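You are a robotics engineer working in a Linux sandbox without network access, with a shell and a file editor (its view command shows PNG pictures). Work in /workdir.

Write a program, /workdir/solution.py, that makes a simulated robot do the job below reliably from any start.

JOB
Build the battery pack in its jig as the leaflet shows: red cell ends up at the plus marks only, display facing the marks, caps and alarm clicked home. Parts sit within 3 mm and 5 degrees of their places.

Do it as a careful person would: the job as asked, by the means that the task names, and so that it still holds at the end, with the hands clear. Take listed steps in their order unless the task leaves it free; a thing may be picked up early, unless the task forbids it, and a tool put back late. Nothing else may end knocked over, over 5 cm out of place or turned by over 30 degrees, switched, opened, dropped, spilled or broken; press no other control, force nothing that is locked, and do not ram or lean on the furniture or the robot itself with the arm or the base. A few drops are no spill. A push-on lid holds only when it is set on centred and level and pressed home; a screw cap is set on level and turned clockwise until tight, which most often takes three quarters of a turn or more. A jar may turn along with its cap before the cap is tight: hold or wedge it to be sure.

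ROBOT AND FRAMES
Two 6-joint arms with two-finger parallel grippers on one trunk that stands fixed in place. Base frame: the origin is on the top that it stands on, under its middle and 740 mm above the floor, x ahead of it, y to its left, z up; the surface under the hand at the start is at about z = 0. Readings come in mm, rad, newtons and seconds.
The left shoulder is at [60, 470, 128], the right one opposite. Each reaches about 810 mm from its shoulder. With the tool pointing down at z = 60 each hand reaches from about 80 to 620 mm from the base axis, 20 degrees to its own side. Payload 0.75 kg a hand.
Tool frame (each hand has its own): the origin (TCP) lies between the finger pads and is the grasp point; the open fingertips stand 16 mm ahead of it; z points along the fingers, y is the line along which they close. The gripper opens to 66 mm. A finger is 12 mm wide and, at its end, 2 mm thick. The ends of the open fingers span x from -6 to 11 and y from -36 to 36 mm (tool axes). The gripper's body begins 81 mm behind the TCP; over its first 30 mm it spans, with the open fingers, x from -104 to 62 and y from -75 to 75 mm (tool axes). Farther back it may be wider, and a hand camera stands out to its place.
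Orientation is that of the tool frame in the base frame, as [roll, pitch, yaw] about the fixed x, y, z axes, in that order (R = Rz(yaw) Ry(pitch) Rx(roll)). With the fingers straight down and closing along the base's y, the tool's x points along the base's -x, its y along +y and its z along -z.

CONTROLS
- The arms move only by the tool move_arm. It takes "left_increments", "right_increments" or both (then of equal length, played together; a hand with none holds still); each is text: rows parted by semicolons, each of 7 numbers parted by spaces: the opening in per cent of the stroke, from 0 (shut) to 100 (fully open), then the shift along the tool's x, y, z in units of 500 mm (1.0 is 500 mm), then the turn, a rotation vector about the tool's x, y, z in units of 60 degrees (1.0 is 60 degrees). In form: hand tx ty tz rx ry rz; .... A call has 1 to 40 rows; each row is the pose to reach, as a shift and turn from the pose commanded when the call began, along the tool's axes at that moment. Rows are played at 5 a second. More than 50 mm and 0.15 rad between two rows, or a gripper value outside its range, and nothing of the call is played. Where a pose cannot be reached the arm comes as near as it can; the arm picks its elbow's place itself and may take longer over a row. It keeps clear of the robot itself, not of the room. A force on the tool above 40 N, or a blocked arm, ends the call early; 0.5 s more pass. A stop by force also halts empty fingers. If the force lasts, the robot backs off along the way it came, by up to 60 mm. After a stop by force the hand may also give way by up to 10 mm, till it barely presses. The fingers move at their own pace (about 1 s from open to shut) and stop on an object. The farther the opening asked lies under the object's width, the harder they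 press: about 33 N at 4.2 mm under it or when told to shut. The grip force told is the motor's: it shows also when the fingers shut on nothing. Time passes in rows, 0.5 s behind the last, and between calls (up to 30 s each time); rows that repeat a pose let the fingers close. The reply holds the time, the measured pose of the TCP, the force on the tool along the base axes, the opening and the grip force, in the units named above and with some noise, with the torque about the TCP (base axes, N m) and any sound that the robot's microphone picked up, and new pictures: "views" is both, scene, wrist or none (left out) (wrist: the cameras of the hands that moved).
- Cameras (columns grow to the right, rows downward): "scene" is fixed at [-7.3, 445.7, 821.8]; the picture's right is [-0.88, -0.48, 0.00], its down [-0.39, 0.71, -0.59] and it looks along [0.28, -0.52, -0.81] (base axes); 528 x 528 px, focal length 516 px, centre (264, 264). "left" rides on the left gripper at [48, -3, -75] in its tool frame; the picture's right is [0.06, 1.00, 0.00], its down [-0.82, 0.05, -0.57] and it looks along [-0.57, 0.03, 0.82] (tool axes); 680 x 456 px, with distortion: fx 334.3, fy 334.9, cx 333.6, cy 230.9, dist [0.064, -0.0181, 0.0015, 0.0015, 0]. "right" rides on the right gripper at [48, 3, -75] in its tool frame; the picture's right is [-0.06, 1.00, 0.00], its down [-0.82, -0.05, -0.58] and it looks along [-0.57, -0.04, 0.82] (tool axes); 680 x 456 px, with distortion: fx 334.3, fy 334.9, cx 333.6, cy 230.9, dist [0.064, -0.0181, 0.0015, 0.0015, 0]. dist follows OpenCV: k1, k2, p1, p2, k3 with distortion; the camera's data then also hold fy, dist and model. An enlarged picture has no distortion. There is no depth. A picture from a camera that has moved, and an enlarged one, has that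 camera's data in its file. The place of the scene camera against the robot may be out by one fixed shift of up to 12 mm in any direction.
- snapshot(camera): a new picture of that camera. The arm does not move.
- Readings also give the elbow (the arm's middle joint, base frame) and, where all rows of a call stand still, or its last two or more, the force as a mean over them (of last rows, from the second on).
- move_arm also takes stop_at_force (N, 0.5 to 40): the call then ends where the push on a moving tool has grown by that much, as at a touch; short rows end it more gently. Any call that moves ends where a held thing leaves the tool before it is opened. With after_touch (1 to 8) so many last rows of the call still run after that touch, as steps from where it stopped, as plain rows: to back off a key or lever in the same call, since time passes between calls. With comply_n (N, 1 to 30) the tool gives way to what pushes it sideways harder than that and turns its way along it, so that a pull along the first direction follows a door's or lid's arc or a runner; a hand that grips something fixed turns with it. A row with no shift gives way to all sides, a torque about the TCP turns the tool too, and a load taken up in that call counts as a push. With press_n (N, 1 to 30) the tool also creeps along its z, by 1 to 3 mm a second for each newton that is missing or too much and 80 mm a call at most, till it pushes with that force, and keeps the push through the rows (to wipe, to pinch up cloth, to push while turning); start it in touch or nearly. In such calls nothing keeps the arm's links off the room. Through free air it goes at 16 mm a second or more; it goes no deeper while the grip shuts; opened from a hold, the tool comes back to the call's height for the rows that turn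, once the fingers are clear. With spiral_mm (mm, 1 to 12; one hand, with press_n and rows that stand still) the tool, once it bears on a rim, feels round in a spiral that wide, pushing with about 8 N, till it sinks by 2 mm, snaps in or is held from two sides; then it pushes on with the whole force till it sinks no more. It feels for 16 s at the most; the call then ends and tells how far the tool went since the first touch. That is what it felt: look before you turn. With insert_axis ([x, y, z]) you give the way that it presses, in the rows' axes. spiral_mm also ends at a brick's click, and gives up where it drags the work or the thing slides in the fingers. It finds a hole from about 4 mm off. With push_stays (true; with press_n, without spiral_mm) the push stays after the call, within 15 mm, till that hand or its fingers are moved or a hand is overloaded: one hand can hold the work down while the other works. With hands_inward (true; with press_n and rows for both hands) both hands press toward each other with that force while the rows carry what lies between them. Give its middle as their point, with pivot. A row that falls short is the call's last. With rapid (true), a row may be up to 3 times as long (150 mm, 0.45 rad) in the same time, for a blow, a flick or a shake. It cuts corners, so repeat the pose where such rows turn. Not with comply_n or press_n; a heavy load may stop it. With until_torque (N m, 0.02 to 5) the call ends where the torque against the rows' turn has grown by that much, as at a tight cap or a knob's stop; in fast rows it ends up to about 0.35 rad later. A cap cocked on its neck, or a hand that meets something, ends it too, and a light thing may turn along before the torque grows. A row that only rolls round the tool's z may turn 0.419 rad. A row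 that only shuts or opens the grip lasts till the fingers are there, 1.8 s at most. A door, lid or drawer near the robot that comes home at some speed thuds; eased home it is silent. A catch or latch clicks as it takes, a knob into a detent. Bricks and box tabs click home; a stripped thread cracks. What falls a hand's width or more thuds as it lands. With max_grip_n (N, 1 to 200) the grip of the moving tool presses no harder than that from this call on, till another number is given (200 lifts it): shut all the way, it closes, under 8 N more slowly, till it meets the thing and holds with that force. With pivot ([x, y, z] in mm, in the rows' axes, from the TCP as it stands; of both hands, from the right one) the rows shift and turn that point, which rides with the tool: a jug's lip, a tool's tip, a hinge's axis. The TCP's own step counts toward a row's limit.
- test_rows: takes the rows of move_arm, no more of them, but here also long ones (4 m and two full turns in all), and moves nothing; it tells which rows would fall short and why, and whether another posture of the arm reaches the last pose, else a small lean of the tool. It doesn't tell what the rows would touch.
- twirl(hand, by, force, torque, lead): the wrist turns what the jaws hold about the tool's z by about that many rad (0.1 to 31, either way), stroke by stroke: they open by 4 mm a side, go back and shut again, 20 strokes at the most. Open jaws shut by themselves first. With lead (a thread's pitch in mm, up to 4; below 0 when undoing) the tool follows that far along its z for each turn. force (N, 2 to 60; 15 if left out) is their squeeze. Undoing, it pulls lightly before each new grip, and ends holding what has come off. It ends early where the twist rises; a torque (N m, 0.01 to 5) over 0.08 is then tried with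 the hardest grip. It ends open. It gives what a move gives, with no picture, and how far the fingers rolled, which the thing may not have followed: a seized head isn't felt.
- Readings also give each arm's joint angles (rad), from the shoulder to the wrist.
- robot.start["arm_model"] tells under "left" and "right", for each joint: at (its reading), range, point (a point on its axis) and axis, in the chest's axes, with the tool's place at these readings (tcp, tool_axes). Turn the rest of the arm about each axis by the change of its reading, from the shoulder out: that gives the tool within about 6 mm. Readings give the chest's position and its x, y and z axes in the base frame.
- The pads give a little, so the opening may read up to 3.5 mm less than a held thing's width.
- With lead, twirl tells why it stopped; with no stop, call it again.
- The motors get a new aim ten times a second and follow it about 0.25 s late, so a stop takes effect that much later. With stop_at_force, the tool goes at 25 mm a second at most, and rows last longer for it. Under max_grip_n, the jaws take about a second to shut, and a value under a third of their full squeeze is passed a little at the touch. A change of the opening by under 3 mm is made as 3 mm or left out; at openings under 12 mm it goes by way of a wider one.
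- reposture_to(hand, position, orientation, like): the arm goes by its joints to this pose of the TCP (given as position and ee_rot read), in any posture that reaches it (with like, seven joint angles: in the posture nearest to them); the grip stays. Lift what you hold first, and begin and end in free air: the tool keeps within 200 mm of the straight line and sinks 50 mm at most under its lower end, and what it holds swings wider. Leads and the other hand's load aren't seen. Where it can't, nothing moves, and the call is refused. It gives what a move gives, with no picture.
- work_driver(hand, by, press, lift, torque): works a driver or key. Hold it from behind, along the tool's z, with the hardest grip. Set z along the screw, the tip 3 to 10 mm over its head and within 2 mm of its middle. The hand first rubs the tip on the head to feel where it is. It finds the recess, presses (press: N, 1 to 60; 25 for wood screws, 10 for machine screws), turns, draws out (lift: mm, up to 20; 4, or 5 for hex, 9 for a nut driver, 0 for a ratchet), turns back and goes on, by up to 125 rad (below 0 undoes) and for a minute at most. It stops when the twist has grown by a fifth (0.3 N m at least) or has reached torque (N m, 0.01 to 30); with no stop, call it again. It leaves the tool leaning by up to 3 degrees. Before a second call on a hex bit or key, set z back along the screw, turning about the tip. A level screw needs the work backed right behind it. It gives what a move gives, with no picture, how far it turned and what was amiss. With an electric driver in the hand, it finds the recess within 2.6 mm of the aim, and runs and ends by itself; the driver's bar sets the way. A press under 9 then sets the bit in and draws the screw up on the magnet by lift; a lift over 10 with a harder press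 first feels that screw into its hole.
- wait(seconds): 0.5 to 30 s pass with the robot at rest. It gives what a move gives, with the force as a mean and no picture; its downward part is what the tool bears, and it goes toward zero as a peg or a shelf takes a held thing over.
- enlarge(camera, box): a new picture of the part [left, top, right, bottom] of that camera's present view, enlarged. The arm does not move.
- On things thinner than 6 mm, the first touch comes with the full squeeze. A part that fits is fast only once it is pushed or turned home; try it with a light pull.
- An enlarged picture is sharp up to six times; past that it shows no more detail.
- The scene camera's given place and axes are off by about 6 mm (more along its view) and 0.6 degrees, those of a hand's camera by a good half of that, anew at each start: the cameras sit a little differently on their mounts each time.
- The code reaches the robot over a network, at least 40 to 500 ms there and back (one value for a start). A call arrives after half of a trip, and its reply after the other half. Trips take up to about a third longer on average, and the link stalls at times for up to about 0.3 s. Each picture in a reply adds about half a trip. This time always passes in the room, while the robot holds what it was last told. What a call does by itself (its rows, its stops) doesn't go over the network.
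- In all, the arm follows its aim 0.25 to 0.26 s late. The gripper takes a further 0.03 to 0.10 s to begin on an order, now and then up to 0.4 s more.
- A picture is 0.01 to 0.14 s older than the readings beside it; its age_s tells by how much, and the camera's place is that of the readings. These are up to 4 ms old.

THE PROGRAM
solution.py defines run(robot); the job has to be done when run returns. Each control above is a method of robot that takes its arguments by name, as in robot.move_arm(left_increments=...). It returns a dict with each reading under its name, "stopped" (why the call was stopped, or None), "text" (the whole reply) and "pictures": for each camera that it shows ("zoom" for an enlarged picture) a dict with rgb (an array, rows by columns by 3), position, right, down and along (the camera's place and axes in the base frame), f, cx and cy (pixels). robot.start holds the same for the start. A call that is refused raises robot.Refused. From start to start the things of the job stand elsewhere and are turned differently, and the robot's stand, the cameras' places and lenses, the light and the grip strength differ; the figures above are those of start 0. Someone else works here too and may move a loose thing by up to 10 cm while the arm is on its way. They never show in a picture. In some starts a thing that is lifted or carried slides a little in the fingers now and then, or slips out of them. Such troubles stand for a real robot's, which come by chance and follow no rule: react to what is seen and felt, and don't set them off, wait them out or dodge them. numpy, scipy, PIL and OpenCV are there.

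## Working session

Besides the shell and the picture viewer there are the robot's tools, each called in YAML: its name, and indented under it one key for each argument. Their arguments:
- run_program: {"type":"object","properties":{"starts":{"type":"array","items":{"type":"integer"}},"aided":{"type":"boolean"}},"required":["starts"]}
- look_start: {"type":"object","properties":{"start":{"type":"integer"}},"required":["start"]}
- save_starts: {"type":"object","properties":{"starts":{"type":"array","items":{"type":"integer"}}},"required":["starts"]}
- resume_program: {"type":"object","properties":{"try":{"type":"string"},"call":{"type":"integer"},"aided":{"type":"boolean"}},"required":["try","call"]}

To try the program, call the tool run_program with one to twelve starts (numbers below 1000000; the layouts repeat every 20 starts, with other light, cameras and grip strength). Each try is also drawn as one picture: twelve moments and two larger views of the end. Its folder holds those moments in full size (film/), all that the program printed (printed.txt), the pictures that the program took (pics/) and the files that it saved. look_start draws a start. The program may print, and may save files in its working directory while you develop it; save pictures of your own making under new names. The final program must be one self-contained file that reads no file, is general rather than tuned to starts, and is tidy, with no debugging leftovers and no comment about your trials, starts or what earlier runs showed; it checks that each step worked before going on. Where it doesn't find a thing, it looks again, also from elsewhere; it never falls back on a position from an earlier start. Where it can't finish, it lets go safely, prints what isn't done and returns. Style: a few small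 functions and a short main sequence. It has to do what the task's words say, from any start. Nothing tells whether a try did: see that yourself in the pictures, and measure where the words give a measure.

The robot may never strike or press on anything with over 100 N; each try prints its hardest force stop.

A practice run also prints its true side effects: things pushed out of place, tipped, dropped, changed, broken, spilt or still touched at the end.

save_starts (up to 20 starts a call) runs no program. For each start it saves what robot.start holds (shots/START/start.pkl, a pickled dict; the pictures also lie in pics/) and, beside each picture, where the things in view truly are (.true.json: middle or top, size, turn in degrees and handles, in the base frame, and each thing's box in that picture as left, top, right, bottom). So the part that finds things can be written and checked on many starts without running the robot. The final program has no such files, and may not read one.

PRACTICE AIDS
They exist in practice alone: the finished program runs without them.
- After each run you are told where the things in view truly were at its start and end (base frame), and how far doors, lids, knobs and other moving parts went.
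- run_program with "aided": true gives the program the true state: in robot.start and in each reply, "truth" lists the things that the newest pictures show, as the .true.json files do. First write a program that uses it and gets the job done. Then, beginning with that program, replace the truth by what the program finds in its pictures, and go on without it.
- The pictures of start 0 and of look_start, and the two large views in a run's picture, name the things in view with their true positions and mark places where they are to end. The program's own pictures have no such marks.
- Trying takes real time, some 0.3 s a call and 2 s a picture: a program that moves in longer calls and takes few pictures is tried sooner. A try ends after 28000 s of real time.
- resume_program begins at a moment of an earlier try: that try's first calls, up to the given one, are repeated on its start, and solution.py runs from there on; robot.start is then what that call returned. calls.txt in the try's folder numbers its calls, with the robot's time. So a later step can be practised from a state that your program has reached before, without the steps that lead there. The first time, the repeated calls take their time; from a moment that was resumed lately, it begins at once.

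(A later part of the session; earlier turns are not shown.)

View /tmp/m.png

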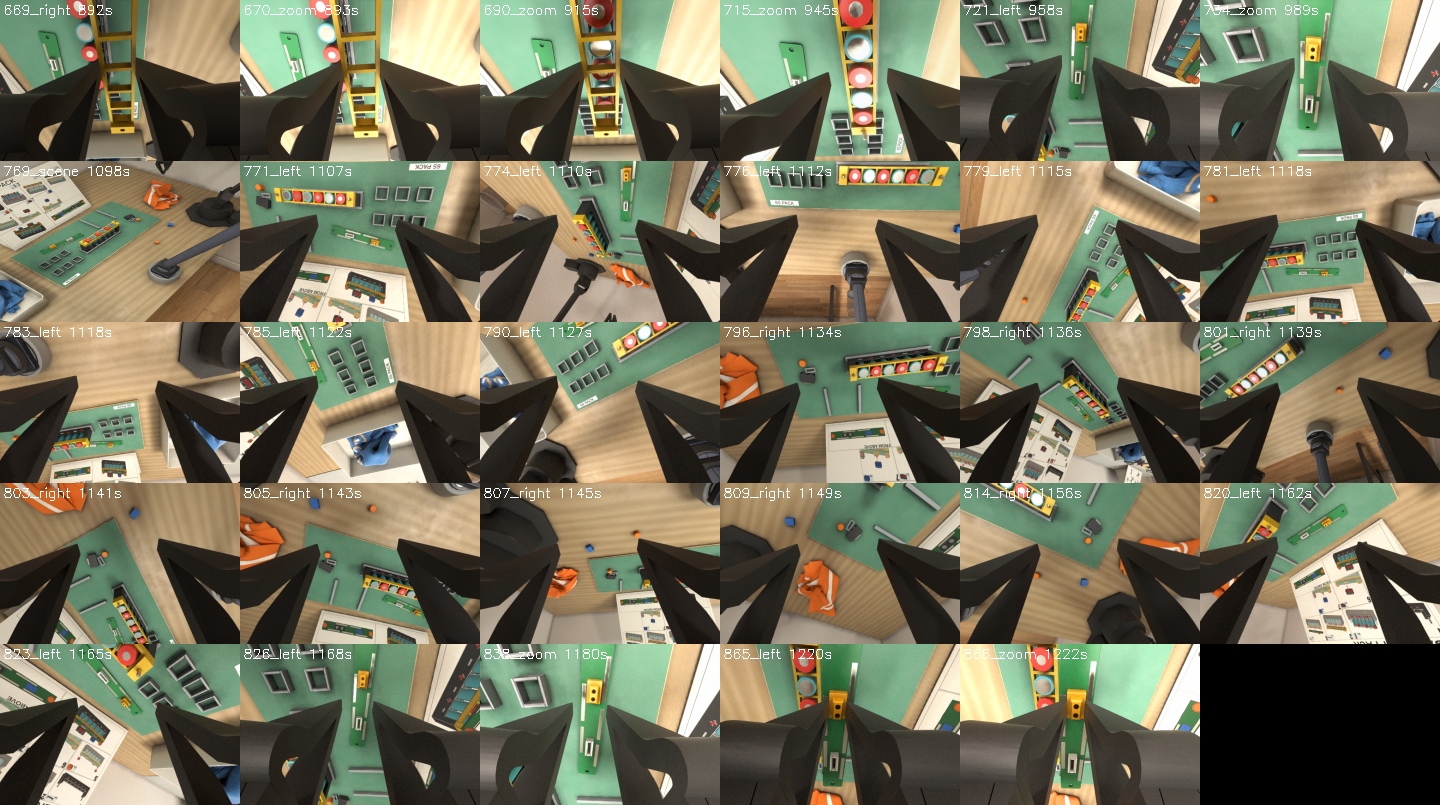

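View /tmp/m2.png

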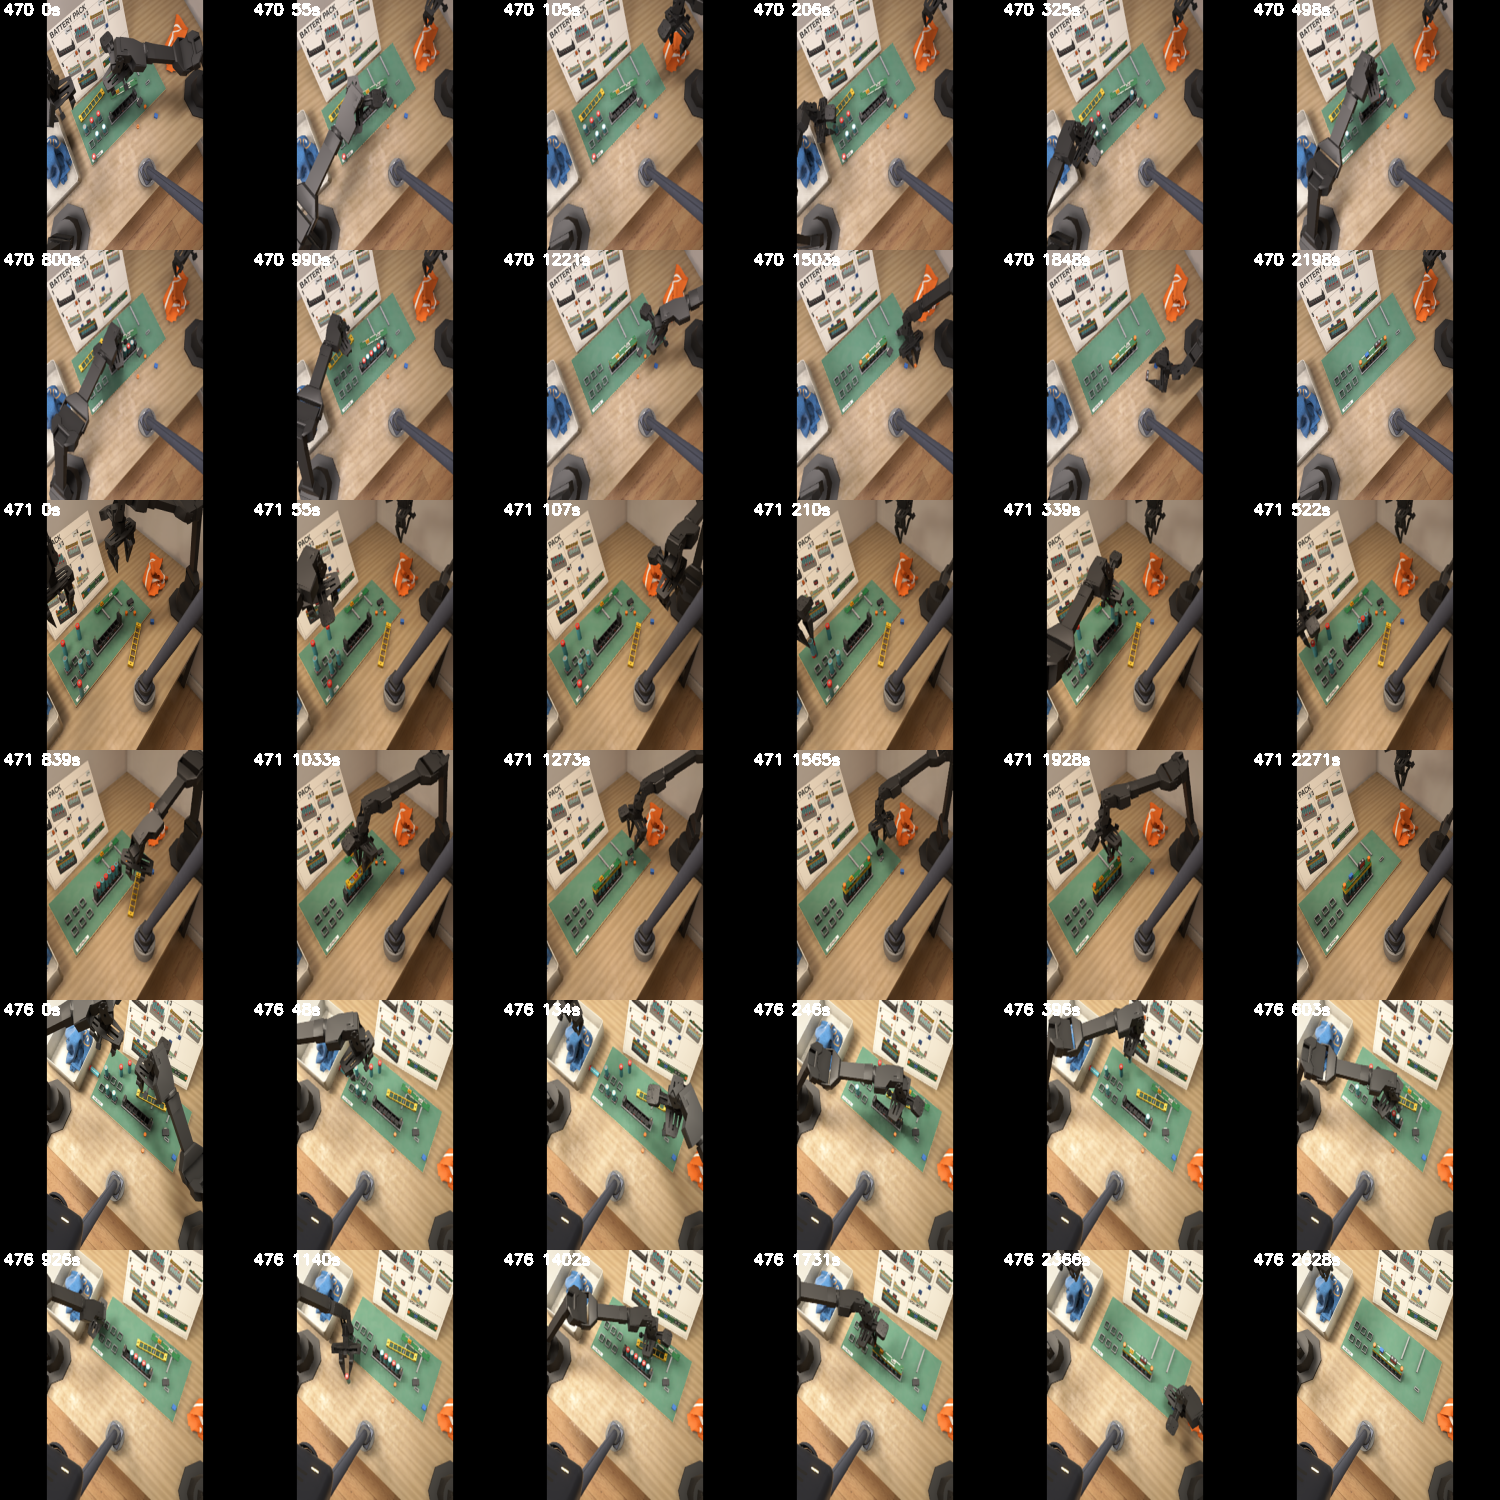

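```bash
cd /workdir && cmp solution.py runs/033_start470/solution.py && echo "same as tried"; python -m py_compile solution.py && echo compiles; grep -n -E "open\(|pickle|imread|imwrite|np\.load|import os|import sys|DEBUG|FAULT" solution.py; grep -n -i -E "start [0-9]|trial|earlier run|layout|practice" solution.py; grep -n "print(" solution.py
```

```text
same as tried
compiles
1532:            print(f"The hands are not clear yet: {trouble}.")
1534:    print(f"Not built in: {', '.join(left)}." if left else "The pack is built.")
1548:            print(f"Trying again: {trouble}.")
```

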